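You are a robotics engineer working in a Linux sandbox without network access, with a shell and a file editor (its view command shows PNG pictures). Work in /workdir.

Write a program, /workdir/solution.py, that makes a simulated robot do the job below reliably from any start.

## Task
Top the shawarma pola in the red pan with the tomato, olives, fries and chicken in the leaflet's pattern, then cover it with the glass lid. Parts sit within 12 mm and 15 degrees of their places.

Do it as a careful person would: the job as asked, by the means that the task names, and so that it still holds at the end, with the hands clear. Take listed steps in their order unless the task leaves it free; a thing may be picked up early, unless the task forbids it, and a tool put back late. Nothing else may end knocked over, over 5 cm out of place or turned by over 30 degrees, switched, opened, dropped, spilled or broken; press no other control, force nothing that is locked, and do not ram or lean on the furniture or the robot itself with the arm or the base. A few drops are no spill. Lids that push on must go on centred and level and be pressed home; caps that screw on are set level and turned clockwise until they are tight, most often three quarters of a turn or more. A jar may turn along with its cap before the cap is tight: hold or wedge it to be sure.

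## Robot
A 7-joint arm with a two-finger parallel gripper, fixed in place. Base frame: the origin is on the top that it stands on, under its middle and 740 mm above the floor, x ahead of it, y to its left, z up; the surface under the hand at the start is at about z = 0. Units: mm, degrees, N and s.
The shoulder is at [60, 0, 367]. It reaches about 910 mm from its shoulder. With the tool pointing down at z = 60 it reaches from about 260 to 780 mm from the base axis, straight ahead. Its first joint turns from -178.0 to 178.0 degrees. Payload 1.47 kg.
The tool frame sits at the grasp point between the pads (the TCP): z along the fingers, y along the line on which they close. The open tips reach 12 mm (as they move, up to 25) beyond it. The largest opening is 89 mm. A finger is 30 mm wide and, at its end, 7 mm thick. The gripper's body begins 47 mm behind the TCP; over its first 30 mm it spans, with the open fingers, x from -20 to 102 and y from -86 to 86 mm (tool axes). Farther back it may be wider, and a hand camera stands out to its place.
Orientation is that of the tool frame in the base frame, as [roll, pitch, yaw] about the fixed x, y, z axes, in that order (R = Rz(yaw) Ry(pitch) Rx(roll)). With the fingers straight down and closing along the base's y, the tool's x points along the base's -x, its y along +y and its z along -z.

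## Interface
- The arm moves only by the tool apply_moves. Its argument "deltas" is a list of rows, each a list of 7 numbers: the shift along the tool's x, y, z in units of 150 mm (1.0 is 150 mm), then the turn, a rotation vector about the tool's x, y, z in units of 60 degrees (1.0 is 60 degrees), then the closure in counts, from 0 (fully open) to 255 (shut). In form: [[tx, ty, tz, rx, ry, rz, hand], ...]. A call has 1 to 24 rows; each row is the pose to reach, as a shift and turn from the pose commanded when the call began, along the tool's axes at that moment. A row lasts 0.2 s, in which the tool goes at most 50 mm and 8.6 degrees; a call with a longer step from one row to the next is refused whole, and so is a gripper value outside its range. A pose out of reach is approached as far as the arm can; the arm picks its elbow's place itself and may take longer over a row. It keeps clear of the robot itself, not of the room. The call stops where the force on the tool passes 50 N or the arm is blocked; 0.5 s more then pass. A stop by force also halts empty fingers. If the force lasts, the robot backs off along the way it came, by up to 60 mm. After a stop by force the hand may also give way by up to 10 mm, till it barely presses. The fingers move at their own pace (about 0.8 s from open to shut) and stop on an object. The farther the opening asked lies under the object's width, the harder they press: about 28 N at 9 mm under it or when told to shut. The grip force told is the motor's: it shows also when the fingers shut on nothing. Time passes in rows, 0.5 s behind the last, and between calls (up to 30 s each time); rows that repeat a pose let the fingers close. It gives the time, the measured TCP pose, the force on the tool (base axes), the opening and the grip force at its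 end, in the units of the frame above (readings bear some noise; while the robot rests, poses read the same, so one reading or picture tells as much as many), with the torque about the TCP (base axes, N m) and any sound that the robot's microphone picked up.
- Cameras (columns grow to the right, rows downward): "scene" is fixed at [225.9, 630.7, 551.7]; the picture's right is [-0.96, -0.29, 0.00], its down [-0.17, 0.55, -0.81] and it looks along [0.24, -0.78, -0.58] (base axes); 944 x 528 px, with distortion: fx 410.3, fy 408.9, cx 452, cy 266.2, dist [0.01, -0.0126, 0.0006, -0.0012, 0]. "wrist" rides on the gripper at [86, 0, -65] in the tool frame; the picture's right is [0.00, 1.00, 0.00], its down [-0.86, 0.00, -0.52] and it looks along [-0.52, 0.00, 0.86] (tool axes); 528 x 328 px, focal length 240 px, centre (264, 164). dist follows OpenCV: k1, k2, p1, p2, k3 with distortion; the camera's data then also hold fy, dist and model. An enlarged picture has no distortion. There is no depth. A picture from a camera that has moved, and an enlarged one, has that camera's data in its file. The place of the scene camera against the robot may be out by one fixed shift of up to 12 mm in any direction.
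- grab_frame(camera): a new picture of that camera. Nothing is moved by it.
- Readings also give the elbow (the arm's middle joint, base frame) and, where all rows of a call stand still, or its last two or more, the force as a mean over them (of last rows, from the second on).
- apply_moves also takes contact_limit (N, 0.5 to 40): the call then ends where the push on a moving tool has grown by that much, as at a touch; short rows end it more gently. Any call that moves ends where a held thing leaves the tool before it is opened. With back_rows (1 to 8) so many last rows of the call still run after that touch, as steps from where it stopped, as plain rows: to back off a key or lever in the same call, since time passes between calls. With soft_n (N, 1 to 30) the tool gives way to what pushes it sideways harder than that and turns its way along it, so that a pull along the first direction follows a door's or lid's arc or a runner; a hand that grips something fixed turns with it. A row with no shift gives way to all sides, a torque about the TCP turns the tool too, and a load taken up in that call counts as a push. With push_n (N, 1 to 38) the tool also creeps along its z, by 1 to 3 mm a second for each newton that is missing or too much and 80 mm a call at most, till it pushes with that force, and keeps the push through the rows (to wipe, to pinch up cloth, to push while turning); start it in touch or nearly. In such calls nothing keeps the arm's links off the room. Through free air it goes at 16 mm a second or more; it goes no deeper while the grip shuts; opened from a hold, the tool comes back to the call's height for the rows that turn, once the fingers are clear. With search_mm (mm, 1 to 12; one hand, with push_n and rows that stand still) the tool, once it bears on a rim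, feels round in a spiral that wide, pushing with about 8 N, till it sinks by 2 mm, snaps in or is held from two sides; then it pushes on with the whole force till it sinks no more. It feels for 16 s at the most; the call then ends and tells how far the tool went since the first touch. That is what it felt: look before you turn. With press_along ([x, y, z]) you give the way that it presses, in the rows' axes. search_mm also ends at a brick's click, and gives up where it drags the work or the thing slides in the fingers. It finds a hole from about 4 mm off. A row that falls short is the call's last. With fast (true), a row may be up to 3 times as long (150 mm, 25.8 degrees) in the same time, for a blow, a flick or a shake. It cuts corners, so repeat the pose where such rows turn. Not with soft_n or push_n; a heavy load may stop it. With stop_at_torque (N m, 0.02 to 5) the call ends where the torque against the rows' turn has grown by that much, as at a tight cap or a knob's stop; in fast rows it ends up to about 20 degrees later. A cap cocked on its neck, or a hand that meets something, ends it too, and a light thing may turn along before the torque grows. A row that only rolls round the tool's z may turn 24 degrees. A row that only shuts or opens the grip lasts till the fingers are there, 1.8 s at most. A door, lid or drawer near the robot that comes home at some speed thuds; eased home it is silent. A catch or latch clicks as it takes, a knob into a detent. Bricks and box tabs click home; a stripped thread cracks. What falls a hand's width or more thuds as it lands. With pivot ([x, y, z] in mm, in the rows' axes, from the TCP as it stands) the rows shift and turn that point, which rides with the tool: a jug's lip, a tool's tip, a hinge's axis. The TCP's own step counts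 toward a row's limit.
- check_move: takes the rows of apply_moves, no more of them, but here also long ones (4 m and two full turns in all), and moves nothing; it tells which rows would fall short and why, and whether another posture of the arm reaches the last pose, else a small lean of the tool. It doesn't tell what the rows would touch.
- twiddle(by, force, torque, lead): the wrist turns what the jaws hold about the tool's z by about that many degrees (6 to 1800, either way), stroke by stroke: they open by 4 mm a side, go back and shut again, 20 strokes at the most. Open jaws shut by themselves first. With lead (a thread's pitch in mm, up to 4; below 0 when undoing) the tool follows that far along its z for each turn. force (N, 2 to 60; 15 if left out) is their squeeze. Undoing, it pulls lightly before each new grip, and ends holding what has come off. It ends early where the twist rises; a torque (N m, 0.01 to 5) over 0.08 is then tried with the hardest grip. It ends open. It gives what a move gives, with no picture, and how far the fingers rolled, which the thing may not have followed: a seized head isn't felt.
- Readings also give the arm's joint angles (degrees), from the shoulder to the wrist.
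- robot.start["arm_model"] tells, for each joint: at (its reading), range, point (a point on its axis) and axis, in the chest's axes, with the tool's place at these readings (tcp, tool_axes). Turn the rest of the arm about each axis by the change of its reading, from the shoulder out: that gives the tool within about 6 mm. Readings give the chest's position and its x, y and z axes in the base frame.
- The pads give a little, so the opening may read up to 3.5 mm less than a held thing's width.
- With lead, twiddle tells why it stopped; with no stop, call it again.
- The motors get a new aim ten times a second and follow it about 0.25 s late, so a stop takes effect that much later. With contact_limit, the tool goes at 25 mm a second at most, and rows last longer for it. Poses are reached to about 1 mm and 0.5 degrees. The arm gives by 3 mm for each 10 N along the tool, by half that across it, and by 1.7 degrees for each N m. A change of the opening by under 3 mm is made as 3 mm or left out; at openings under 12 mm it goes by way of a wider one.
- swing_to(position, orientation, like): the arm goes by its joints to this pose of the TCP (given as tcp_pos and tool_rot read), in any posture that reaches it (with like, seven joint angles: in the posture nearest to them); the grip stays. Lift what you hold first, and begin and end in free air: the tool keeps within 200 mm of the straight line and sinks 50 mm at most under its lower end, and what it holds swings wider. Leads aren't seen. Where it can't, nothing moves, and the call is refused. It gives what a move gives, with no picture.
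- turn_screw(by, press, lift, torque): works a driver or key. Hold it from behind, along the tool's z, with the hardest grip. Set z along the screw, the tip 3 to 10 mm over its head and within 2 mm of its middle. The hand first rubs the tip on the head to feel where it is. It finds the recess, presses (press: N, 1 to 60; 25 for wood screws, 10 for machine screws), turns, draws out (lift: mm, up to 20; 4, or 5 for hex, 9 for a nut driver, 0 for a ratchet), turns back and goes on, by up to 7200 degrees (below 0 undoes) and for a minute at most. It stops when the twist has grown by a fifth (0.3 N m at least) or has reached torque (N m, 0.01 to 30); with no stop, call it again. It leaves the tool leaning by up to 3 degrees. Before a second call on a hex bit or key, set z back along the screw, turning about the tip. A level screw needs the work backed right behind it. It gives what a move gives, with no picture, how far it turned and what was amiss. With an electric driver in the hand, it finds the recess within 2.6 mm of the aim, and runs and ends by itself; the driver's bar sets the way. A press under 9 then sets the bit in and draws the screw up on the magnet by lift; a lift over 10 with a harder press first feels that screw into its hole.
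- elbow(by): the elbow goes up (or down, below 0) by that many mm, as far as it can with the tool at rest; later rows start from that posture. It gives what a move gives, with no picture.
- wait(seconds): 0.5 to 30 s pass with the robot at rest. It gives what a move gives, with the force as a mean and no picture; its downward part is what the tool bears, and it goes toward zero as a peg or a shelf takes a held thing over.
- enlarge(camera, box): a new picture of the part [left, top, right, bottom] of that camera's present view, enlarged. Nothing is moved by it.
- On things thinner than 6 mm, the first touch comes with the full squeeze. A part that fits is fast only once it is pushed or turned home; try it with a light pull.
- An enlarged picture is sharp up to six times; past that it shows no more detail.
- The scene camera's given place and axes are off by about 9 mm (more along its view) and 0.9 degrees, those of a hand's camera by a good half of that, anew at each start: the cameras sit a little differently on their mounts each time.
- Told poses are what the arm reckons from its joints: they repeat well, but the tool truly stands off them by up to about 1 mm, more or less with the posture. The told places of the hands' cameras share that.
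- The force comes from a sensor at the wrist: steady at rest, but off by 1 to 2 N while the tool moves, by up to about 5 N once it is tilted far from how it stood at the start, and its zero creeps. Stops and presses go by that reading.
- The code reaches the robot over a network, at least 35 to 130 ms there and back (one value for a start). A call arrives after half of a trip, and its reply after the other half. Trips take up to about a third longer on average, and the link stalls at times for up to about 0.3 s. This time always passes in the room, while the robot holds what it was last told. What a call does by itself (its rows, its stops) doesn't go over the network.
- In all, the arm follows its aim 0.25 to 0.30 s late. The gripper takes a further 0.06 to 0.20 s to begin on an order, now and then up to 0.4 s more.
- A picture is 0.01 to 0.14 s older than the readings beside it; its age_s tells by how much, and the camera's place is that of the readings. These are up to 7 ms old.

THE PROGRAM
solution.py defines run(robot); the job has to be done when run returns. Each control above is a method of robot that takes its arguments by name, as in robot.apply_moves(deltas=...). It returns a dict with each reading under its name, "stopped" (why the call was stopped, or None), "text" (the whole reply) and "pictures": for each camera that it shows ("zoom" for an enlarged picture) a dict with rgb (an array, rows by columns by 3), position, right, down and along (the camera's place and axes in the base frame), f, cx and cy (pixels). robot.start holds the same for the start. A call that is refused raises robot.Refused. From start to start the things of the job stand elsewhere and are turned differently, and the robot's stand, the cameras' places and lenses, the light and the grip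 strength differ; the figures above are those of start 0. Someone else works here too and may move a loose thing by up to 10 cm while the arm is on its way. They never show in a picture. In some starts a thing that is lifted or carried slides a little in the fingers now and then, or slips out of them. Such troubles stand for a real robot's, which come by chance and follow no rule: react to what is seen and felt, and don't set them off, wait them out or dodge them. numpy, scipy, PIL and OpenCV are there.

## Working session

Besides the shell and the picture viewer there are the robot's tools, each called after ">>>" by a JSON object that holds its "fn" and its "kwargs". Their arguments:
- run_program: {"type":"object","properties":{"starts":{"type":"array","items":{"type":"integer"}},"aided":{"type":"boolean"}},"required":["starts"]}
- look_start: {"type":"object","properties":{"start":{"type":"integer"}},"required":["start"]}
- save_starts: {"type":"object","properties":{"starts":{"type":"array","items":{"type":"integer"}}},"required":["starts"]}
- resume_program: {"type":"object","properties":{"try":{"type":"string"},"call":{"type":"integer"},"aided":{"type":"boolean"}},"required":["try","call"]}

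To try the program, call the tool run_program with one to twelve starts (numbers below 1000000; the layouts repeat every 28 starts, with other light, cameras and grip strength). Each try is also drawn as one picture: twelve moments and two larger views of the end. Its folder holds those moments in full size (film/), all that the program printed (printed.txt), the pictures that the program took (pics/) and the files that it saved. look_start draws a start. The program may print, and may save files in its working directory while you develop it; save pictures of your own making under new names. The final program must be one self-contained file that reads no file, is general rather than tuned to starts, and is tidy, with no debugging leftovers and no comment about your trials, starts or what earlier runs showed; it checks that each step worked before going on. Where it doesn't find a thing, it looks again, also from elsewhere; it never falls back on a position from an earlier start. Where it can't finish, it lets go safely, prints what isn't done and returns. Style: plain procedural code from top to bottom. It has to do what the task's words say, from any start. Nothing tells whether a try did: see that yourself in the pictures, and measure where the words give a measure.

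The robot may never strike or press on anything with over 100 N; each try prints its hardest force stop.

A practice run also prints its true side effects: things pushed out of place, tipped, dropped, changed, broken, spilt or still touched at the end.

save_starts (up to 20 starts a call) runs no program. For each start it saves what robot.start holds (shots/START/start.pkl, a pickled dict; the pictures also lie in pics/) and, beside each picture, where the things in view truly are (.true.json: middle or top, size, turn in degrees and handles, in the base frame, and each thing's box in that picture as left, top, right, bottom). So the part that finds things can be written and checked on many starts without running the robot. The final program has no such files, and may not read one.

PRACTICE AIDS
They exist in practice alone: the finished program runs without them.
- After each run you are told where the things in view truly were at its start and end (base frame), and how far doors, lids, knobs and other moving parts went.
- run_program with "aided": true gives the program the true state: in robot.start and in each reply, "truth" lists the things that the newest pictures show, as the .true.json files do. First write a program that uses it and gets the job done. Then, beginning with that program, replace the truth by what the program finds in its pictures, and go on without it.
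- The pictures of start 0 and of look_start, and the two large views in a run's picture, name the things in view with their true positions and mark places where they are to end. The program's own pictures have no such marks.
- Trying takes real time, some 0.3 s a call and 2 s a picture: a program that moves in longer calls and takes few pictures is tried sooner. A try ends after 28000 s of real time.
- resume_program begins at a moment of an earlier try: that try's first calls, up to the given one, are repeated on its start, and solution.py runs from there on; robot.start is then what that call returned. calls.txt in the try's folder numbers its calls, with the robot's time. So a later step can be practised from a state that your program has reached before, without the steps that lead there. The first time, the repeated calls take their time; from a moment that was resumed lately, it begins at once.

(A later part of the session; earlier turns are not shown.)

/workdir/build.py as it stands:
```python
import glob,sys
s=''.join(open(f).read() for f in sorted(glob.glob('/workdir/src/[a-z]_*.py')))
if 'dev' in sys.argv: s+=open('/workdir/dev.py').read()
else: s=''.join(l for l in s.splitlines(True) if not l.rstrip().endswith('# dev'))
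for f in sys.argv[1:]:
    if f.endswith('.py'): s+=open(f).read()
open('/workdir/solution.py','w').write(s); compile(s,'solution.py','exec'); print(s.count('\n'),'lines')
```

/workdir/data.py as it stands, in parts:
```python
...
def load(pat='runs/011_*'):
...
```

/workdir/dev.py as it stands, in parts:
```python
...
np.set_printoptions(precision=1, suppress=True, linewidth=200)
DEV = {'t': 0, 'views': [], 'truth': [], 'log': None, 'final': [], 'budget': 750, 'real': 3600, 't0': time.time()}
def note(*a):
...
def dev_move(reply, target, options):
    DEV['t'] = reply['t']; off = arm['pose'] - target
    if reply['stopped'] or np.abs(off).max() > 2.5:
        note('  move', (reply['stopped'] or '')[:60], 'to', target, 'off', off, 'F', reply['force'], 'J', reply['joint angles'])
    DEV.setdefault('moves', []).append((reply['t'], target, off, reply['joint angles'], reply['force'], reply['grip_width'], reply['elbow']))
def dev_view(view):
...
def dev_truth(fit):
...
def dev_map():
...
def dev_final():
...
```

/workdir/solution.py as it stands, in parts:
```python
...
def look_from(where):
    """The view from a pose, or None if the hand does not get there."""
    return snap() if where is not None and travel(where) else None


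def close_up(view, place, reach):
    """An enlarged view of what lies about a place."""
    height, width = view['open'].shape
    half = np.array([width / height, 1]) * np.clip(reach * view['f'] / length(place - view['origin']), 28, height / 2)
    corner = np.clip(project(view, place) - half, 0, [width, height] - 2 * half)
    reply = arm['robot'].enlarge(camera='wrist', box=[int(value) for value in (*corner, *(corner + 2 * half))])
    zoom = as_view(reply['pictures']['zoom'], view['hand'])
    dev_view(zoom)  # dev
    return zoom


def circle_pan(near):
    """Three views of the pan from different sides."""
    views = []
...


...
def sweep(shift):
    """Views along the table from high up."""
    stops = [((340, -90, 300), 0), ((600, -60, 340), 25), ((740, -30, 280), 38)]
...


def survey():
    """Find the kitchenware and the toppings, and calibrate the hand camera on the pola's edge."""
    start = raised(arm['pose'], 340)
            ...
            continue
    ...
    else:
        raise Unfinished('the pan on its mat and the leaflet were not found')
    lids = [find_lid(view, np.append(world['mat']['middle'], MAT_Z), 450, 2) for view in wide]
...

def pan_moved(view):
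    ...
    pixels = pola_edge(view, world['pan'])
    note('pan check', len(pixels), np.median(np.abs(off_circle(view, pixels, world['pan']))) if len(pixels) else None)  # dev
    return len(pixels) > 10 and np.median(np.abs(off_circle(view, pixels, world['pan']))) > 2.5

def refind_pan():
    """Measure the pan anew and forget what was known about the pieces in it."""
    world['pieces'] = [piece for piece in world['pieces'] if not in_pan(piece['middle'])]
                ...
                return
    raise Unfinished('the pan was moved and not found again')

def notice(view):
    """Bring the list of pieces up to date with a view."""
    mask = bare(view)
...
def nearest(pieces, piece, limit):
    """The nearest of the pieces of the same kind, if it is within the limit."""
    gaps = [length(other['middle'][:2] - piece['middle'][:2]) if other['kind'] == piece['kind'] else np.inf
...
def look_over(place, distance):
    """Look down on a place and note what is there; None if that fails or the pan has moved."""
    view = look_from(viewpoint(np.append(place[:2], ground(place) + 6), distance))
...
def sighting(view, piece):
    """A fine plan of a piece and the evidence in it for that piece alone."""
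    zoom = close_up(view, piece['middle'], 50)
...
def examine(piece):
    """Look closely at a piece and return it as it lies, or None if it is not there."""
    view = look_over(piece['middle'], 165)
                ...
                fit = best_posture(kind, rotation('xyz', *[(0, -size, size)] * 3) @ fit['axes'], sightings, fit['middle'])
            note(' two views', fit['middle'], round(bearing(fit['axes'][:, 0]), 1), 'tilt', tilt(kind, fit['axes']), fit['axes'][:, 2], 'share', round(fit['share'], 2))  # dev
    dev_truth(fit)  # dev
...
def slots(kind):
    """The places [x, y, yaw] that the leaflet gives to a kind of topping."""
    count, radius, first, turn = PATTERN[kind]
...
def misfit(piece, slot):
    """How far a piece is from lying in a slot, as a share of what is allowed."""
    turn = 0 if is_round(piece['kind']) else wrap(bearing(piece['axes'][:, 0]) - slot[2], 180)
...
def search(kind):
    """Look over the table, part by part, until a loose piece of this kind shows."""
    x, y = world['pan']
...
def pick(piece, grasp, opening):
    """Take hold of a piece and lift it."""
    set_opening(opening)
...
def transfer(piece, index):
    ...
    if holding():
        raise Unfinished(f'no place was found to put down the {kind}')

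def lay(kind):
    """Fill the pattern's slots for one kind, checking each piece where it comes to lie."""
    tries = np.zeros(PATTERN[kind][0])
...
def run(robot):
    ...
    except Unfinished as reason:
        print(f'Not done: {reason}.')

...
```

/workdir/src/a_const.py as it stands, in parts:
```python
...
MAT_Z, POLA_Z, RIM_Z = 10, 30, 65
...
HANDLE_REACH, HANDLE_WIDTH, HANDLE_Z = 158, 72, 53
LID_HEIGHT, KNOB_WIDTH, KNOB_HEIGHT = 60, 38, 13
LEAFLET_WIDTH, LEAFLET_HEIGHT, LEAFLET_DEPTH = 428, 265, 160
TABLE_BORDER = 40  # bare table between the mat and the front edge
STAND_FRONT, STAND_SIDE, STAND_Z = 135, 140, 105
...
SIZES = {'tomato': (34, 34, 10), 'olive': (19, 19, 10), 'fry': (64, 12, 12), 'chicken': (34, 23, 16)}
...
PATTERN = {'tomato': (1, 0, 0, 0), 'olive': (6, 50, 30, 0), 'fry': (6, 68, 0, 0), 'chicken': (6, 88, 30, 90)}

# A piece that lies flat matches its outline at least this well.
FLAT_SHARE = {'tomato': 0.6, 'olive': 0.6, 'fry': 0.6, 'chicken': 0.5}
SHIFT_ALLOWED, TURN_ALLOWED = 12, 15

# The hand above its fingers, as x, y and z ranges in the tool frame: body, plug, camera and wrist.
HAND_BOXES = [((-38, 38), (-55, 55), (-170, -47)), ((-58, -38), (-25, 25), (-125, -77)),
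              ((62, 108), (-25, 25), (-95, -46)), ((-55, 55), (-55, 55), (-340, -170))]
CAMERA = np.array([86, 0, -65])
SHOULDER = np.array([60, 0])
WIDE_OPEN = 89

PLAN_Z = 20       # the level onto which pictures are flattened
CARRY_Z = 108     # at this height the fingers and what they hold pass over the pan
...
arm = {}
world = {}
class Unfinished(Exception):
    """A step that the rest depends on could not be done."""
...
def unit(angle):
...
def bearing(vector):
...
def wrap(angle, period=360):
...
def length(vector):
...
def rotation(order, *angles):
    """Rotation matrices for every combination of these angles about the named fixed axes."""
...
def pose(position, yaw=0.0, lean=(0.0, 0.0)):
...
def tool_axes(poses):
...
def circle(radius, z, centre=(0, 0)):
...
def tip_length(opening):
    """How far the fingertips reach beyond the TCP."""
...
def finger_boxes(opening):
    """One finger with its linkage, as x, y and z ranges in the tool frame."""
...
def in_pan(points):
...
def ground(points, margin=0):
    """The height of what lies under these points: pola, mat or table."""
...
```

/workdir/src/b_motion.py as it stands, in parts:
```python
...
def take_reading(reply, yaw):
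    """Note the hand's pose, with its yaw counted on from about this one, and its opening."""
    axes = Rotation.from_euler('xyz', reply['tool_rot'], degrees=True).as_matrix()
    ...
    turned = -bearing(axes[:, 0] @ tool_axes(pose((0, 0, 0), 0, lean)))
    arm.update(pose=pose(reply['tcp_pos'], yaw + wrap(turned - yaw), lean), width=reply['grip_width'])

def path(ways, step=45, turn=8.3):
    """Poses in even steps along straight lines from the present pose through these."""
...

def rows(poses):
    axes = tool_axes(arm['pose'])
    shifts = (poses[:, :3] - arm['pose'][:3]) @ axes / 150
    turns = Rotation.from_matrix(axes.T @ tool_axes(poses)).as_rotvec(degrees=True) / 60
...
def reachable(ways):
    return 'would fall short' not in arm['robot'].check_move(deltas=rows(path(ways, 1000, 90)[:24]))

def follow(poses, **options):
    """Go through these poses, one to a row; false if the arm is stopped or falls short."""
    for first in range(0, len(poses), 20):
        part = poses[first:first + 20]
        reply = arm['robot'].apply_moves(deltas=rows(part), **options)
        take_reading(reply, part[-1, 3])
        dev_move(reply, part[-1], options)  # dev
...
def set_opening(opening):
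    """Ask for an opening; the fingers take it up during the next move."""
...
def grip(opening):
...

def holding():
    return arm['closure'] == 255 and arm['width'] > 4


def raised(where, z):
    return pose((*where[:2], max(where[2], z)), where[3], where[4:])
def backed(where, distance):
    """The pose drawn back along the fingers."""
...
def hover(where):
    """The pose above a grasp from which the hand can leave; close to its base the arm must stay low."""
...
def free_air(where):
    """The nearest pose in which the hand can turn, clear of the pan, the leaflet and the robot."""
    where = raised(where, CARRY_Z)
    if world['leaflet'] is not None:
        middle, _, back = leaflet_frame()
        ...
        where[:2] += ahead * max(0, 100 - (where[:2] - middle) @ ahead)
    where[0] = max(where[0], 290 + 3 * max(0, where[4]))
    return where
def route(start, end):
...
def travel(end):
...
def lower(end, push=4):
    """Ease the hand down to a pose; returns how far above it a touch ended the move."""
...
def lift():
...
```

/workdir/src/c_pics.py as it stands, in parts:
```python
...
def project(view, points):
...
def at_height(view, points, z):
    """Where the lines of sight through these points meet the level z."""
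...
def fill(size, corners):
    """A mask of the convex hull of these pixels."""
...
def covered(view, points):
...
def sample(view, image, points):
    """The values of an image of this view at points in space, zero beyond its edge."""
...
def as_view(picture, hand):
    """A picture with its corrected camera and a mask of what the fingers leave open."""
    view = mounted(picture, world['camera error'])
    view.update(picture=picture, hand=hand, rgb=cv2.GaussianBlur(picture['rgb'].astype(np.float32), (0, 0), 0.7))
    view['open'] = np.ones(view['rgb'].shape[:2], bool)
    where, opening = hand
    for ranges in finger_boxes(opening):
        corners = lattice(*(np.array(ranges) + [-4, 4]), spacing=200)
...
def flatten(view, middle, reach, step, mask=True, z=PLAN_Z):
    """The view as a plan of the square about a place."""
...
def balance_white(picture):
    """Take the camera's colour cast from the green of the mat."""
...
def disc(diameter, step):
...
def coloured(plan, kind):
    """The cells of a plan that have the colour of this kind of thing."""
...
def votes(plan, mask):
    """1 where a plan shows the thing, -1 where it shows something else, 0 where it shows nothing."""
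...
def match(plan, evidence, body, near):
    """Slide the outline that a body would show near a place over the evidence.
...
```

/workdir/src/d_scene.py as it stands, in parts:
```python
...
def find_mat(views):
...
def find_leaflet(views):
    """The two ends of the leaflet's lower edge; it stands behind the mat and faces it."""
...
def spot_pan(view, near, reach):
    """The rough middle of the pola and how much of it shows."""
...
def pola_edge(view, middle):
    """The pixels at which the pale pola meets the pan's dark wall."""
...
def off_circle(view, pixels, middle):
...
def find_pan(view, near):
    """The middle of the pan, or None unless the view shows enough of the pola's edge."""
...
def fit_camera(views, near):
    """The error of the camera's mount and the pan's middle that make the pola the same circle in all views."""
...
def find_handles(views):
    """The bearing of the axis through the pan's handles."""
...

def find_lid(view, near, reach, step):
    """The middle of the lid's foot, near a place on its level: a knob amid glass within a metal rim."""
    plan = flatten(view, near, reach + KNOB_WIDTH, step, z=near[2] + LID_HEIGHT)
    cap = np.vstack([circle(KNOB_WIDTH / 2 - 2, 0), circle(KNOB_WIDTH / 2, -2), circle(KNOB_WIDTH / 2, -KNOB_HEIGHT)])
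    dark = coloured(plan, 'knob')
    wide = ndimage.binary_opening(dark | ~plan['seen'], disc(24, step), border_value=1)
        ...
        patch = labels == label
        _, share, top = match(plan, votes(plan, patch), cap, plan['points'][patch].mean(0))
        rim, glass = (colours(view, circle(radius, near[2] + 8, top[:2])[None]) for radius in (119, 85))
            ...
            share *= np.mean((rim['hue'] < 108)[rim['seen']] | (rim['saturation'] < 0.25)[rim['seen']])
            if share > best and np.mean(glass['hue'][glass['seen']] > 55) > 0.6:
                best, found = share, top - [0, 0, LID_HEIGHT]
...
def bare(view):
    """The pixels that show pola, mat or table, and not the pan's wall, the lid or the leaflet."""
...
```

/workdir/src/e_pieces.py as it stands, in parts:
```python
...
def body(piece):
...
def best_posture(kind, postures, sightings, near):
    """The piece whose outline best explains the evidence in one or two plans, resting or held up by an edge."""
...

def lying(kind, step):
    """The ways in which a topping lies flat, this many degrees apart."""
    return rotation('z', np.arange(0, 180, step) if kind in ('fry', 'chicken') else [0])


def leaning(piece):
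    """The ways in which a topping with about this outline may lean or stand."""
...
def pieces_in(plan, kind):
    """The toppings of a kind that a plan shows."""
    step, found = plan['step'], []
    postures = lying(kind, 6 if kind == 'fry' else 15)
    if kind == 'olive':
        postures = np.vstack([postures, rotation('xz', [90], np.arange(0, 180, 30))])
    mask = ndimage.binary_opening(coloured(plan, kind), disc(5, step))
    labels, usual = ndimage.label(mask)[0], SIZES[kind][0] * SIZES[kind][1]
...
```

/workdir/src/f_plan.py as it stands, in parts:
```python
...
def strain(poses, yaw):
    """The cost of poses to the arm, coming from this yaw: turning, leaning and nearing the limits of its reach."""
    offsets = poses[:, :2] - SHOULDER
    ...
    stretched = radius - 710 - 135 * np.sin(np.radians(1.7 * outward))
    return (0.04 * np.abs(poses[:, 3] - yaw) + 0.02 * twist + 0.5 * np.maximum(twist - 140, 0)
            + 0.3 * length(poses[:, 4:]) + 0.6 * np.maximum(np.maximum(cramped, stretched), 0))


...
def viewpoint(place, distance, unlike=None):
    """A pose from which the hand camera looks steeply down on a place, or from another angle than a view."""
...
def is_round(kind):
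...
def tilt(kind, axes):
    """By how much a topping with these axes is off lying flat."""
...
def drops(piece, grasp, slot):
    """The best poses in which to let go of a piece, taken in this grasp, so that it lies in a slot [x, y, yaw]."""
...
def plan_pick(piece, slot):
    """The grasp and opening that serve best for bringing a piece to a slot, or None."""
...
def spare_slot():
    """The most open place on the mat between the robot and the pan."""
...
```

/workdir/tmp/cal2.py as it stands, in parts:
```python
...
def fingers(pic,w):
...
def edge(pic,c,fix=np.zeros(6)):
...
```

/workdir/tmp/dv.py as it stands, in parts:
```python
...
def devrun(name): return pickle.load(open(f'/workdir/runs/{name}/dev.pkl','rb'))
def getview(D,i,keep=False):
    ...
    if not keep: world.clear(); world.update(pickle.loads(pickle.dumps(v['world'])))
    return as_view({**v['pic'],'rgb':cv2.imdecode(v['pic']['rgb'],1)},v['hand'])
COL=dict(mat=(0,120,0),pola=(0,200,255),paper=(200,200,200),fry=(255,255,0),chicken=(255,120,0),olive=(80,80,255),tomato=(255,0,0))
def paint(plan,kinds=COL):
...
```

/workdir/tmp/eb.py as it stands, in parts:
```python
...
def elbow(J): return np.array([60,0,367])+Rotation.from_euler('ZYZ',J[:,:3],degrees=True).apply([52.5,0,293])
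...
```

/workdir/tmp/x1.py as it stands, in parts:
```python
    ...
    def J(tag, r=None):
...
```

```bash
cd /workdir; python3 - <<'E'
import pickle,glob,numpy as np
P=[];J=[]
for f in glob.glob('shots/*/start.pkl'):
    s=pickle.load(open(f,'rb')); P.append(s['tcp_pos']+s['tool_rot']); J.append(s['joint angles'])
P=np.array(P); print(len(P),P.min(0),P.max(0)); print(np.array(J).min(0),np.array(J).max(0))
E
for r in 017_start1 017_start19 017_start4; do echo $r; tail -16 runs/$r/log.txt | cut -c1-200; done
```

```text
28 [ 2.879e+02 -3.216e+02  2.562e+02 -1.800e+02 -1.000e-01 -1.800e+02] [4.864e+02 2.831e+02 3.625e+02 1.800e+02 1.000e-01 1.800e+02]
[-108.8  -52.8  -70.3  116.4  -51.    51.1 -145.9] [ 91.7  56.2 112.6 145.6  51.6  84.3 158.6]
017_start1
    return snap() if where is not None and travel(where) else None
                                           ~~~~~~^^^^^^^
  File "solution.py", line 229, in travel
    return follow(path(route(arm['pose'], end)))
  File "solution.py", line 177, in follow
    reply = arm['robot'].apply_moves(deltas=rows(part), **options)
  File "solution.py", line 1234, in call
    reply = getattr(s.r, name)(**kw); DEV['n'] = DEV.get('n', 0) + 1
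           ~~~~~~~~~~~~^^
Refused: row 1 steps farther than a row can; nothing moved

1776.6 c1476 real 7510.97 cpu 239.33
017_start19
2147.0 c1605    truth err [ 0.9  0.9 -0.2] yaw 151.0 err -1.0 tilt 0
2147.0 c1605 misfit chicken 2 0.12
2147.0 c1605 map fry[552, -116, 36]0.74L oli[280, -154, 15]0.68 fry[495, -12, 36]0.88L oli[570, -85, 40]0.48 oli[604, -46, 35]0.81L oli[574, 3, 40]0.46 fry[611, -79, 36]0.88L fry[551, 26, 36]0.86L chi
2150.1 c1608   view 368 [822.8 -27.1 215.1   0.2  15.   -0. ] 
2150.1 c1608 lid [899.  -26.8  10. ]
2151.4 c1611   view 369 [826.4 -26.7 155.7   0.3  15.2  -0. ] 
2151.4 c1611 lid [898.6 -27.1  10. ]
2151.4 c1612   short row 2 (row 2: the arm is stretched; short by 8.0 mm and 0.0 degrees; another posture of the arm reaches the la
2151.4 c1613 lid grasp [888.9 -26.8  75.1  -1.9  40.   -1.3] [542.5 -45.  124.1  -1.9  40.   -1.3]
2156.0 c1615 lowered -0.55
2157.8 c1616 gripped 37.7
2164.8 c1619   view 370 [542.1 -45.4 148.7  -1.9  39.9  -1.3] 
2168.5 c1620   move stopped in row 15: the force on the tool changed by as much as was asked; the commanded pose now lies on the row's line, as far along as the tool got to [542.5 -45.  116.1  -1.9  4
2168.5 c1620 seated [543.2 -45.  124.8  -1.9  40.   -1.3] 37.7
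2171.5 c1623   view 371 [510.4 -45.1 220.1  -1.9  40.2  -1.1] 
2171.5 c1623 real 8725.71 cpu 618.77
017_start4
2501.8 c1659   short row 1 (row 1: the arm is stretched; short by 199.0 mm and 29.0 degrees; no clear posture reaches the last pose
2506.1 c1661   move None to [762.9 -85.5 157.6   0.   45.    0. ] off [ 0.  -1.8 -0.5 -0.3 -0.4 -0.2] F [-0.5, 0.5, 0.9] J [9.3, 56.7, -39.1, 86.0, -76.3, -32.7, 88.7]
2506.1 c1662   view 393 [762.9 -87.3 157.1  -0.3  44.6  -0.2] 
2506.1 c1662 lid [901.5 -87.5  10. ]
2509.0 c1665   view 394 [828.7 -87.6 154.2   0.   15.4   0.2] 
2509.0 c1665 lid [899.9 -86.7  10. ]
2509.0 c1666   short row 2, 3 (row 2: the arm is stretched; short by 21.0 mm and 0.0 degrees; another posture of the arm reaches th
2509.0 c1667 lid grasp [890.3 -85.7  75.1  -5.9  39.8  -4.1] [544.1 -45.7 124.1  -5.9  39.8  -4.1]
2513.7 c1669 lowered -1.05
2515.4 c1670 gripped 37.6
2520.2 c1671   move None to [673.8 -61.1 149.1  -5.7  39.9  -4. ] off [ 0.2  1.6 -0.5 -0.1 -0.  -0.3] F [-0.1, -0.1, -3.8] J [18.7, 40.8, -37.4, 118.2, -54.0, -26.1, 62.7]
2522.6 c1673   view 395 [544.1 -45.5 149.5  -5.8  39.9  -4.1] 
2526.3 c1674   move stopped in row 15: the force on the tool changed by as much as was asked; the commanded pose now lies on the row's line, as far along as the tool got to [544.1 -45.7 116.1  -5.9  3
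2526.3 c1674 seated [543.9 -45.5 125.   -5.9  39.9  -4. ] 37.6
2529.5 c1677   view 396 [512.4 -41.9 220.2  -5.8  39.9  -3.9] 
2529.5 c1677 real 11213.14 cpu 774.27
```

```bash
cd /workdir; python3 tmp/dv.py 3 1 017_start19:368,369,370,371 017_start4:395,396
```

```text
(no output)
```

View /workdir/tmp/a.png

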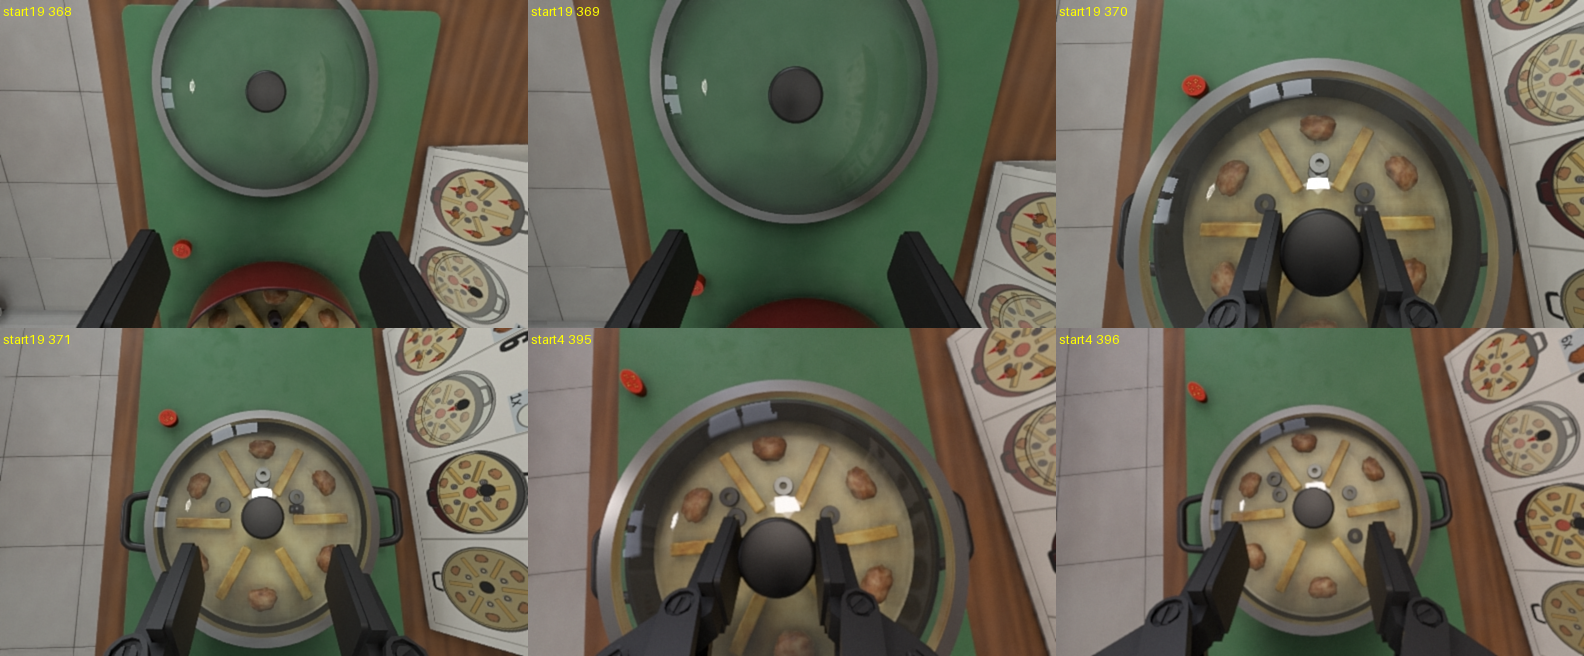

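```bash
cd /workdir; cp -r src tmp/src_v1; python3 - <<'E'
import re
def sub(f,a,b,n=1):
    s=open(f).read(); assert s.count(a)>=1,(f,a); assert n!=1 or s.count(a)==1,(f,a,s.count(a)); open(f,'w').write(s.replace(a,b))
A,B,C,D,Ee,F,G=['src/'+x+'.py' for x in 'a_const b_motion c_pics d_scene e_pieces f_plan g_job'.split()]
# constants
sub(A,"LID_HEIGHT, KNOB_WIDTH, KNOB_HEIGHT = 60, 38, 13\n","LID_HEIGHT, KNOB_WIDTH, KNOB_HEIGHT = 60, 38, 13\nSEAT_Z = 59  # the lid's foot when it sits in the pan's rim\n")
sub(A,"""# A piece that lies flat matches its outline at least this well.
FLAT_SHARE = {'tomato': 0.6, 'olive': 0.6, 'fry': 0.6, 'chicken': 0.5}
SHIFT_ALLOWED, TURN_ALLOWED = 12, 15
""","""SHIFT_ALLOWED, TURN_ALLOWED = 12, 15

# The opening that holds each topping. The tomato is soft and bears only a light grip.
GRIPS = {'tomato': 30.5, 'olive': 11, 'fry': 4, 'chicken': 14}
""")
sub(A,"WIDE_OPEN = 89\n","WIDE_OPEN = 89\nHOME, HOME_JOINTS = (450, -45, 260), [0, 0, 0, 140, 0, 40, 0]\n")
# motion
sub(B,'''    """Note the hand's pose, with its yaw counted on from about this one, and its opening."""''','''    """Note the hand's pose, with its yaw counted on from about this one, and the state of arm and fingers."""''')
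sub(B,"""lean), width=reply['grip_width'])""","""lean), joints=reply['joint angles'],
               width=reply['grip_width'], holding=reply['finger_force'] > 0.8 and reply['grip_width'] > 6)""")
sub(B,"""def rows(poses):
    axes = tool_axes(arm['pose'])
    shifts = (poses[:, :3] - arm['pose'][:3]) @ axes / 150""","""def rows(start, poses):
    axes = tool_axes(start)
    shifts = (poses[:, :3] - start[:3]) @ axes / 150""")
sub(B,"rows(path(ways, 1000, 90)[:24])","rows(arm['pose'], path(ways, 1000, 90)[:24])")
sub(B,"""    for first in range(0, len(poses), 20):
        part = poses[first:first + 20]
        reply = arm['robot'].apply_moves(deltas=rows(part), **options)
""","""    for first in range(0, len(poses), 24):
        part = poses[first:first + 24]
        reply = arm['robot'].apply_moves(deltas=rows(poses[first - 1] if first else arm['pose'], part), **options)
""")
sub(B,"""def holding():
    return arm['closure'] == 255 and arm['width'] > 4


""","")
sub(B,"""    where = raised(where, CARRY_Z)
    if world['leaflet']""","""    where = raised(where, CARRY_Z + (0 if world['lid'] is None else world['lid'][2] - MAT_Z))
    if world['leaflet']""")
sub(B,"clear of the pan, the leaflet and the robot","clear of the pan, the lid, the leaflet and the robot")
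sub(B,"max(where[0], 290 + 3 * max(0, where[4]))","max(where[0], 290 + 3 * max(0, where[4]) + 0.35 * (where[2] - CARRY_Z))")
open(B,'a').write('''def go_home():
    """Bring the open hand before the robot and the arm into its plainest posture."""
    set_opening(WIDE_OPEN)
    if not travel(pose(HOME)):
        travel(pose(HOME, arm['pose'][3]))
    try:
        reply = arm['robot'].swing_to(position=list(HOME), orientation=[180, 0, 0], like=HOME_JOINTS)
        take_reading(reply, 0)
    except arm['robot'].Refused:
        take_reading(arm['robot'].elbow(by=300), arm['pose'][3])
    note('home', np.array(arm['joints']).round())  # dev


def contorted():
    """Whether the elbow has swung far to one side or the wrist has rolled over."""
    return np.any(np.abs(arm['joints'][0:5:2]) > (75, 50, 75))


''')
# views: what is held hides the ground too
sub(C,'''    """A picture with its corrected camera and a mask of what the fingers leave open."""''','''    """A picture with its corrected camera and a mask of what the fingers and their load leave open."""''')
sub(C,"""    where, opening = hand
    for ranges in finger_boxes(opening):""","""    where, opening, loaded = hand
    load = [((-55, 55), (0, opening / 2), (5, 30))] if loaded else []
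    for ranges in finger_boxes(opening) + load:""")
# planner
sub(F,"""    return (0.04 * np.abs(poses[:, 3] - yaw)""","""    backward = 215 + 0.6 * (poses[:, 2] - 120) + 3.2 * outward - radius
    return (0.04 * np.abs(poses[:, 3] - yaw)""")
sub(F,"""0.6 * np.maximum(np.maximum(cramped, stretched), 0))""","""0.6 * np.maximum(np.maximum(cramped, stretched), 0)
            + 1.5 * np.maximum(backward, 0) * (poses[:, 2] > 120))""")
sub(F,'''    """The cost of poses to the arm, coming from this yaw: turning, leaning and nearing the limits of its reach."""''','''    """The cost of poses to the arm, coming from this yaw.

    It counts turning, leaning, nearing the limits of reach, and pushing the elbow back towards the wall.
    """''')
# pieces
sub(Ee,'''def lying(kind, step):
    """The ways in which a topping lies flat, this many degrees apart."""
    return rotation('z', np.arange(0, 180, step) if kind in ('fry', 'chicken') else [0])
''','''def at_rest(kind, step):
    """The ways in which a topping rests on level ground, this many degrees apart; olives also stand on edge."""
    yaws = np.arange(0, 180, step)
    if kind == 'olive':
        return np.vstack([rotation('z', [0]), rotation('xz', [90], yaws[::2])])
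    return rotation('z', [0] if is_round(kind) else yaws)
''')
sub(Ee,"""    postures = lying(kind, 6 if kind == 'fry' else 15)
    if kind == 'olive':
        postures = np.vstack([postures, rotation('xz', [90], np.arange(0, 180, 30))])
""","""    postures = at_rest(kind, 6 if kind == 'fry' else 15)
""")
sub(D,"def find_lid(view, near, reach, step):","def find_lid(view, near, reach, step):")
E
cat > src/g_job.py <<'E'
# ---------------------------------------------------------------- looking

def snap(loaded=False):
    picture = arm['robot'].grab_frame(camera='wrist')['pictures']['wrist']
    view = as_view(picture, (arm['pose'], arm['width'], loaded))
    dev_view(view)  # dev
    return view


def look_from(where):
    """The view from a pose, or None if the hand does not get there."""
    return snap(arm['holding']) if where is not None and travel(where) else None


def close_up(view, place, reach):
    """An enlarged view of what lies about a place."""
    height, width = view['open'].shape
    half = np.array([width / height, 1]) * np.clip(reach * view['f'] / length(place - view['origin']), 28, height / 2)
    corner = np.clip(project(view, place) - half, 0, [width, height] - 2 * half)
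    reply = arm['robot'].enlarge(camera='wrist', box=[int(value) for value in (*corner, *(corner + 2 * half))])
    zoom = as_view(reply['pictures']['zoom'], view['hand'])
    dev_view(zoom)  # dev
    return zoom


def circle_pan(near):
    """Three views of the pan from different sides."""
    views = []
    for yaw, lean, aside, height in ((80, 5, 70, 270), (0, 10, 50, 260), (-80, 5, 100, 330)):
        where = pose((0, 0, 0), yaw, unit(yaw) * lean)
        where[:3] = np.append(near + unit(yaw) * aside, height) - tool_axes(where) @ CAMERA
        views.append(look_from(where))
    return [view for view in views if view is not None]


def renewed(views):
    return [as_view(view['picture'], view['hand']) for view in views]


def sweep(shift):
    """Views along the table from high up."""
    stops = [((360, -90, 290), 0), ((600, -60, 340), 25), ((740, -30, 280), 38)]
    views = [look_from(pose(np.add(position, shift), 0, (lean, 0))) for position, lean in stops]
    return [view for view in views if view is not None]


def survey():
    """Find the kitchenware and the toppings, and calibrate the hand camera on the pola's edge."""
    for shift in ((0, 0, 0), (0, 80, 30), (10, -60, 50)):
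        go_home()
        wide = sweep(shift)
        for view in wide[:1]:
            balance_white(view['picture'])
        world['mat'] = find_mat(wide) if wide else None
        if world['mat'] is None:
            continue
        near = max((spot_pan(view, world['mat']['middle'], 350) for view in wide), key=lambda spot: spot[0])[1]
        close = circle_pan(near)
        fit = fit_camera(close + wide[1:2], near)
        if fit is None:
            continue
        world.update({'camera error': fit[:6], 'pan': fit[6:]})
        wide, close = renewed(wide), renewed(close)
        world['mat'] = find_mat(wide + close)
        world.update(handles=find_handles(close + wide[1:2]), leaflet=find_leaflet(wide + close))
        if world['handles'] is not None and world['leaflet'] is not None:
            break
    else:
        raise Unfinished('the pan on its mat and the leaflet were not found')
    lids = [find_lid(view, np.append(world['mat']['middle'], MAT_Z), 450, 2) for view in wide]
    world['lid'] = next((lid for lid in lids[::-1] if lid is not None), None)
    for view in wide[::-1] + close:
        notice(view)
    look_over(np.array([240, world['mat']['middle'][1]]), 250)
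    note('survey', {key: value for key, value in world.items() if key != 'pieces'})  # dev
    dev_map()  # dev


def pan_moved(view):
    if length(view['origin'][:2] - world['pan']) > 200:
        return False
    pixels = pola_edge(view, world['pan'])
    note('pan check', len(pixels), np.median(np.abs(off_circle(view, pixels, world['pan']))) if len(pixels) else None)  # dev
    return len(pixels) > 10 and np.median(np.abs(off_circle(view, pixels, world['pan']))) > 2.5


def refind_pan():
    """Measure the pan anew and forget what was known about the pieces in it."""
    world['pieces'] = [piece for piece in world['pieces'] if not in_pan(piece['middle'])]
    for _ in range(3):
        views = circle_pan(world['pan'])
        middles = [middle for middle in (find_pan(view, world['pan']) for view in views) if middle is not None]
        if middles:
            moved = length(np.median(middles, 0) - world['pan'])
            world['pan'] = np.median(middles, 0)
            handles = find_handles(views)
            note('REFIND PAN', world['pan'], handles)  # dev
            if handles is not None and moved < 30:
                world['handles'] += wrap(handles - world['handles'], 180)
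                for view in views:
                    notice(view)
                return
    raise Unfinished('the pan was moved and not found again')


def notice(view):
    """Bring the list of pieces up to date with a view."""
    mask = bare(view)
    middle = at_height(view, view['origin'] + view['axes'] @ [0, -0.2, 1], PLAN_Z)
    reach = min(330, 1.1 * view['origin'][2])
    plan = flatten(view, middle, reach, 1.25, mask)

    def in_sight(piece):
        points = piece['middle'] + 1.25 * (body(piece) - piece['middle'])
        within = np.abs(piece['middle'][:2] - middle[:2]).max() < reach - 40
        return within and sample(view, view['open'] & mask, points[None]).min() > 0.99

    seen = [piece for kind in SIZES for piece in pieces_in(plan, kind)]
    for piece in world['pieces']:
        ray = view['origin'] - piece['middle']
        if in_sight(piece) and length(ray) < 280 and ray[2] > 0.85 * length(ray) and nearest(seen, piece, 12) is None:
            if not piece.pop('laid', False):
                forget(piece)
    for piece in seen:
        known = nearest(world['pieces'], piece, 14 if in_sight(piece) else 30)
        if known is None:
            world['pieces'].append(piece)
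        elif in_sight(piece) and not (known.get('laid') and nearest([known], piece, 6)):
            forget(known)
            world['pieces'].append(piece)


def nearest(pieces, piece, limit):
    """The nearest of the pieces of the same kind, if it is within the limit."""
    gaps = [length(other['middle'][:2] - piece['middle'][:2]) if other['kind'] == piece['kind'] else np.inf
            for other in pieces]
    return pieces[np.argmin(gaps)] if min(gaps, default=np.inf) < limit else None


def forget(piece):
    world['pieces'] = [other for other in world['pieces'] if other is not piece]


def look_over(place, distance):
    """Look down on a place and note what is there; None if that fails or the pan has moved."""
    if contorted():
        go_home()
    view = look_from(viewpoint(np.append(place[:2], ground(place) + 6), distance))
    if view is None:
        return None
    if pan_moved(view):
        return refind_pan()
    notice(view)
    return view


def sighting(view, piece):
    """A fine plan of a piece and the evidence in it for that piece alone."""
    zoom = close_up(view, piece['middle'], 50)
    middle = at_height(zoom, piece['middle'], PLAN_Z)
    plan = flatten(zoom, middle, 60, 0.5, bare(zoom))
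    mask = ndimage.binary_opening(coloured(plan, piece['kind']), disc(3, 0.5))
    outline = at_height(zoom, body(piece), PLAN_Z)[:, :2]
    around = fill(mask.shape, (outline - plan['points'][0, 0, :2]) / 0.5)
    return plan, votes(plan, mask & (ndimage.distance_transform_edt(~around) < 20))


def examine(piece):
    """Look closely at a piece and return it as it lies, or None if it is not there."""
    view = look_over(piece['middle'], 165)
    piece = nearest(world['pieces'], piece, 20) or piece
    forget(piece)
    if view is None:
        return None
    kind, sightings = piece['kind'], [sighting(view, piece)]
    fit = best_posture(kind, at_rest(kind, 3), sightings, piece['middle'])
    note('examine', kind, fit['middle'], round(bearing(fit['axes'][:, 0]), 1), 'tilt', tilt(kind, fit['axes']), 'share', round(fit['share'], 2))  # dev
    levels = ground(body(fit) + 0.3 * (body(fit) - fit['middle']))
    if fit['share'] > 0.2 and (fit['share'] < 0.5 or levels.min() < levels.max()):
        second = look_from(viewpoint(fit['middle'], 165, view))
        if second is not None:
            sightings.append(sighting(second, fit))
            fit = best_posture(kind, leaning(fit), sightings, fit['middle'])
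            for size in (10, 5):
                fit = best_posture(kind, rotation('xyz', *[(0, -size, size)] * 3) @ fit['axes'], sightings, fit['middle'])
            note(' two views', fit['middle'], round(bearing(fit['axes'][:, 0]), 1), 'tilt', tilt(kind, fit['axes']), fit['axes'][:, 2], 'share', round(fit['share'], 2))  # dev
    dev_truth(fit)  # dev
    if fit['share'] < 0.35:
        return None
    world['pieces'].append(fit)
    return fit


# ---------------------------------------------------------------- laying the toppings

def slots(kind):
    """The places [x, y, yaw] that the leaflet gives to a kind of topping."""
    count, radius, first, turn = PATTERN[kind]
    angles = world['handles'] + first + np.arange(count) * 360 / count
    return np.column_stack([world['pan'] + radius * unit(angles), angles + turn])


def misfit(piece, slot):
    """How far a piece is from lying in a slot, as a share of what is allowed."""
    turn = 0 if is_round(piece['kind']) else wrap(bearing(piece['axes'][:, 0]) - slot[2], 180)
    return max(length(piece['middle'][:2] - slot[:2]) / SHIFT_ALLOWED,
               np.hypot(turn, 0.4 * tilt(piece['kind'], piece['axes'])) / TURN_ALLOWED)


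def empty_slots(kind):
    laid = [piece['middle'][:2] for piece in world['pieces'] if piece['kind'] == kind and piece.get('laid')]
    return [index for index, slot in enumerate(slots(kind))
            if all(length(middle - slot[:2]) > SHIFT_ALLOWED for middle in laid)]


def troubles(piece):
    """How often a look or a grasp has come to nothing near a piece."""
    return sum(length(missed[:2] - piece['middle'][:2]) < 25 for missed in world['missed'])


def loose_piece(kind):
    """The next piece to see to: the nearest to the pan's middle of those that have given least trouble."""
    def order(piece):
        return length(piece['middle'][:2] - world['pan']) + 200 * troubles(piece) + 300 * max(0.5 - piece['share'], 0)

    loose = [piece for piece in world['pieces'] if piece['kind'] == kind and not piece.get('laid')]
    return min((piece for piece in loose if troubles(piece) < 6), key=order, default=None)


def search(kind):
    """Look over the table, part by part, until a loose piece of this kind shows."""
    note('SEARCH', kind)  # dev
    x, y = world['pan']
    places = [(x, y), (340, y + 120), (220, y + 90), (220, y - 90), (340, y - 130), (250, y - 290), (x, y - 170),
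              (x + 190, y - 130), (x + 190, y + 130), (x, y + 170)]
    set_opening(WIDE_OPEN)
    for distance in (240, 180):
        for place in places:
            look_over(np.array(place), distance)
            if loose_piece(kind) is not None:
                return loose_piece(kind)
    return None


def distrust(place, reach):
    """Have the pieces near a place checked again."""
    for piece in world['pieces']:
        if length(piece['middle'][:2] - place[:2]) < reach:
            piece.pop('laid', None)


def pick(piece, grasp, opening):
    """Take hold of a piece and lift it."""
    set_opening(opening)
    if travel(hover(grasp)) and lower(grasp) < 2.5:
        grip(GRIPS[piece['kind']])
        note('gripped', arm['width'], DEV['grip'])  # dev
        if arm['holding'] and abs(arm['width'] - SIZES[piece['kind']][1]) < 6:
            forget(piece)
            lift()
            return True
        grip(opening)
    world['missed'].append(grasp)
    distrust(grasp, 40)
    note('MISSED')  # dev
    lift()
    return False


def put(piece, grasp, slot, slack):
    """Lay the held piece in a slot, letting go at most this far above it; false if that is not done."""
    options = (drop for _, drop in drops(piece, grasp, slot))
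    drop = next((drop for drop in options if reachable(route(arm['pose'], hover(drop)) + [drop])), None)
    if drop is None or not travel(hover(drop)) or not arm['holding']:
        return False
    if in_pan(slot) and pan_moved(snap(loaded=True)):
        refind_pan()
        return False
    short = lower(drop)
    note('lowered', round(short, 1), arm['width'], DEV['grip'])  # dev
    if not arm['holding'] or short > slack:
        note('BLOCKED')  # dev
        distrust(slot, 40)
        lift()
        return False
    grip(SIZES[piece['kind']][1] + 7)
    lift()
    middle = np.append(slot[:2], ground(slot) + SIZES[piece['kind']][2] / 2)
    world['pieces'].append({**piece, 'middle': middle, 'axes': rotation('z', slot[2])[0]})
    return True


def transfer(piece, index):
    """Bring a piece to a slot of the pattern or, failing that, to an open place on the mat."""
    kind = piece['kind']
    plan = plan_pick(piece, slots(kind)[index]) or plan_pick(piece, spare_slot())
    if plan is None:
        note('NO PLAN')  # dev
        world['missed'].append(pose(piece['middle']))
        return
    if not pick(piece, *plan):
        return
    if arm['holding'] and put(piece, plan[0], slots(kind)[index], 5):
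        return
    for _ in range(2):
        if arm['holding'] and put(piece, plan[0], spare_slot(), 25):
            look_over(slots(kind)[index], 200)
            return
    if arm['holding']:
        raise Unfinished(f'no place was found to put down the {kind}')
    note('LOST', arm['pose'])  # dev
    place = arm['pose'][:3]
    distrust(place, 90)
    set_opening(WIDE_OPEN)
    look_over(place, 240)


def lay(kind):
    """Fill the pattern's slots for one kind, checking each piece where it comes to lie."""
    tries = np.zeros(PATTERN[kind][0])
    for _ in range(4 * len(tries) + 8):
        piece = empty_slots(kind) and (loose_piece(kind) or search(kind))
        if not piece:
            return
        place, piece = piece['middle'], examine(piece)
        if piece is None:
            world['missed'].append(pose(place))
            continue
        empty = empty_slots(kind)
        distances = length(slots(kind)[empty, :2] - piece['middle'][:2])
        index = empty[distances.argmin() if in_pan(piece['middle']) else distances.argmax()]
        note('misfit', kind, index, round(misfit(piece, slots(kind)[index]), 2))  # dev
        if misfit(piece, slots(kind)[index]) < min(0.3 + 0.15 * max(tries[index], 1), 0.9):
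            piece['laid'] = True
        else:
            tries[index] += 1
            transfer(piece, index)


def top_pola():
    """Lay all the toppings, kind by kind, and look the pattern over until it is whole."""
    for _ in range(3):
        for kind in SIZES:
            lay(kind)
        set_opening(WIDE_OPEN)
        look_over(world['pan'], 230)
        dev_final()  # dev
        missing = [f'{len(empty_slots(kind))} x {kind}' for kind in SIZES if empty_slots(kind)]
        if not missing:
            return
    raise Unfinished(f'the pattern lacks {", ".join(missing)}, so the lid was left off')


# ---------------------------------------------------------------- the lid

def locate_lid():
    """Look at the lid from two angles and return the middle of its foot, or None."""
    x, y = world['pan']
    guesses = [] if world['lid'] is None else [world['lid']]
    guesses += [np.array([x + ahead, y + aside, MAT_Z]) for ahead in (320, 220) for aside in (0, 90, -90)]
    for guess in guesses + [np.array([x, y, SEAT_Z])]:
        if contorted():
            go_home()
        first = look_from(viewpoint(guess + [0, 0, LID_HEIGHT], 220))
        foot = None if first is None else find_lid(first, guess, 150, 1)
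        second = None if foot is None else look_from(viewpoint(foot + [0, 0, LID_HEIGHT], 190, first))
        again = None if second is None else find_lid(second, foot, 60, 0.7)
        note('lid', foot, again)  # dev
        if again is None:
            continue
        levels = np.arange(0, RIM_Z + 10)[:, None] + LID_HEIGHT
        steep, slanted = (at_height(view, spot + [0, 0, LID_HEIGHT], levels)
                          for view, spot in ((first, foot), (second, again)))
        gaps = length(steep - slanted)
        best = min(range(len(levels)), key=lambda level: gaps[level] - 4 * (level in (MAT_Z, SEAT_Z)))
        note('lid levels', gaps.argmin(), gaps.min(), best, gaps[best], steep[best], slanted[best])  # dev
        if gaps[best] < 8:
            return (2 * steep[best] + slanted[best]) / 3 - [0, 0, LID_HEIGHT]
    return None


def knob_pose(foot, yaw, lean):
    """The pose that holds the knob of a lid with its foot here."""
    where = pose(foot + [0, 0, LID_HEIGHT - KNOB_HEIGHT / 2], yaw, unit(yaw) * lean)
    return backed(where, tip_length(KNOB_WIDTH) - 9)


def carry_lid():
    """Take the lid by its knob and set it on the pan, keeping track of where it is."""
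    foot, seat = world['lid'], np.append(world['pan'], SEAT_Z)
    yaw = bearing(foot[:2] - SHOULDER)
    for lean in (40, 48, 55):
        grasp, drop = knob_pose(foot, yaw, lean), knob_pose(seat, yaw, lean)
        level = drop[2] + 25
        if reachable(route(arm['pose'], hover(grasp)) + [grasp, raised(grasp, level), raised(drop, level), drop]):
            break
    else:
        raise Unfinished('the lid is out of reach')
    set_opening(KNOB_WIDTH + 24)
    if not travel(hover(grasp)) or lower(grasp) > 4:
        note('LID BLOCKED')  # dev
        return
    grip(KNOB_WIDTH - 12)
    note('lid gripped', grasp, arm['width'], DEV['grip'])  # dev
    if not arm['holding']:
        return
    arrived = follow(path([raised(arm['pose'], level), raised(drop, level)], 15))
    world['lid'] = np.append(foot[:2] + arm['pose'][:2] - grasp[:2], SEAT_Z if arrived else foot[2])
    if not arm['holding']:
        note('LID LOST')  # dev
        return
    view = snap()
    share, knob = spot_knob(view, world['lid'] + [0, 0, level - drop[2] + LID_HEIGHT], 15)
    note('held knob', share, knob, world['lid'])  # dev
    if arrived and share > 0.3:
        drop[:2] = arm['pose'][:2] + seat[:2] - knob[:2]
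    elif not arrived:
        drop = grasp
    follow(path([raised(drop, level)], 15))
    follow(path([drop - [0, 0, 15, 0, 0, 0]], 2), contact_limit=6)
    note('seated', arm['pose'], arm['pose'] - drop, arm['width'])  # dev


def cover():
    """Put the lid on the pan, and again if it does not sit in the middle."""
    for attempt in range(6):
        set_opening(WIDE_OPEN)
        foot = locate_lid()
        note('lid at', foot, None if foot is None else foot[:2] - world['pan'])  # dev
        if foot is None:
            raise Unfinished('the lid was not found')
        world['lid'] = foot
        if length(foot[:2] - world['pan']) < 4 + attempt / 2 and foot[2] > RIM_Z - 15:
            return
        carry_lid()
        grip(KNOB_WIDTH + 24)
        follow(path([backed(arm['pose'], 50)], 20))
    raise Unfinished('the lid may not sit squarely on the pan')


# ---------------------------------------------------------------- the job

def let_go():
    """Set down whatever is held where the hand is, and rise clear of it."""
    if arm['holding']:
        below = arm['pose'].copy()
        below[2] = ground(below) + tip_length(arm['width'])
        follow(path([below], 5), contact_limit=3)
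        grip(arm['width'] + 12)
    lift()


def run(robot):
    joints = robot.start['joint angles']
    arm.update(robot=robot, closure=0)
    take_reading(robot.start, joints[0] + joints[2] - joints[6] - joints[4] * np.cos(np.radians(joints[5])))
    world.update({'camera error': np.zeros(6), 'white': np.zeros(3, np.float32), 'leaflet': None, 'lid': None,
                  'pieces': [], 'missed': []})
    try:
        survey()
        top_pola()
        cover()
        print('The pola is topped and covered.')
    except (Unfinished, robot.Refused) as reason:
        print(f'Not done: {reason}.')
        let_go()
    go_home()


E
python3 - <<'E'
def sub(f,a,b):
    s=open(f).read(); assert s.count(a)==1,(f,a,s.count(a)); open(f,'w').write(s.replace(a,b))
D='/workdir/src/d_scene.py'
sub(D,'''def find_lid(view, near, reach, step):''','''def knob_shape():
    """Points on the lid's knob, about the middle of its top."""
    return np.vstack([circle(KNOB_WIDTH / 2 - 2, 0), circle(KNOB_WIDTH / 2, -2), circle(KNOB_WIDTH / 2, -KNOB_HEIGHT)])


def spot_knob(view, near, reach):
    """How well the knob shows within reach of where its top should be, and its place."""
    plan = flatten(view, near, reach + KNOB_WIDTH / 2, 0.5, z=near[2])
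    return match(plan, votes(plan, coloured(plan, 'knob')), knob_shape(), near)[1:]


def find_lid(view, near, reach, step):''')
sub(D,"""    cap = np.vstack([circle(KNOB_WIDTH / 2 - 2, 0), circle(KNOB_WIDTH / 2, -2), circle(KNOB_WIDTH / 2, -KNOB_HEIGHT)])
""","")
sub(D,"votes(plan, patch), cap,","votes(plan, patch), knob_shape(),")
sub(D,"np.mean(glass['hue'][glass['seen']] > 55) > 0.6","np.mean(glass['hue'][glass['seen']] > 55) > 0.45")
sub('/workdir/dev.py',"DEV['t'] = reply['t']; off","DEV['t'] = reply['t']; DEV['grip'] = reply['finger_force']; off")
sub('/workdir/tmp/dv.py',"v['hand'])\nCOL","(tuple(v['hand'])+(False,))[:3])\nCOL")
E
cat > tmp/ld.py <<'E'
from dv import *
for n,ii in (('017_start19',(368,369,370,371)),('017_start4',(393,394,395,396))):
    D=devrun(n)
    for k,i in enumerate(ii):
        v=getview(D,i); T=[t['centre'] for t in D['views'][i]['truth'] if 'lid' in t['name']]
        if k<2: print(i,find_lid(v,world['lid']+[40,30,0],150,1),find_lid(v,world['lid'],60,.7),T)
        elif k==2: print(i,spot_knob(v,np.append(world['pan'],59+25+60),15),world['pan'],T)
        else: print(i,find_lid(v,np.append(world['pan'],59),150,1),find_lid(v,np.append(world['pan'],59),60,.7),T)
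E
python3 tmp/ld.py
```

```text
368 [899.  -27.8  10. ] [898.7 -27.   10. ] [[897.0, -28.0, 40.0]]
369 [899.  -27.8  10. ] [898.7 -27.7  10. ] [[897.0, -28.0, 40.0]]
370 (np.float32(0.6600392), array([551.7, -44.8, 144. ])) [552.2 -45.3] [[550.0, -46.0, 113.0]]
371 [554.2 -45.3  59. ] [553.6 -45.3  59. ] [[551.0, -45.0, 89.0]]
393 [901.5 -86.5  10. ] [901.2 -86.9  10. ] [[898.0, -85.0, 40.0]]
394 [899.5 -86.5  10. ] [899.8 -86.9  10. ] [[898.0, -85.0, 40.0]]
395 (np.float32(0.65264046), array([554.2, -47.7, 144. ])) [553.7 -46.7] [[552.0, -46.0, 114.0]]
396 [555.7 -47.7  59. ] [555.8 -48.1  59. ] [[552.0, -46.0, 89.0]]
```

```bash
cd /workdir; sed -i "s/'real': 3600/'real': 4200/" dev.py; python3 build.py dev
```

```text
1365 lines
```

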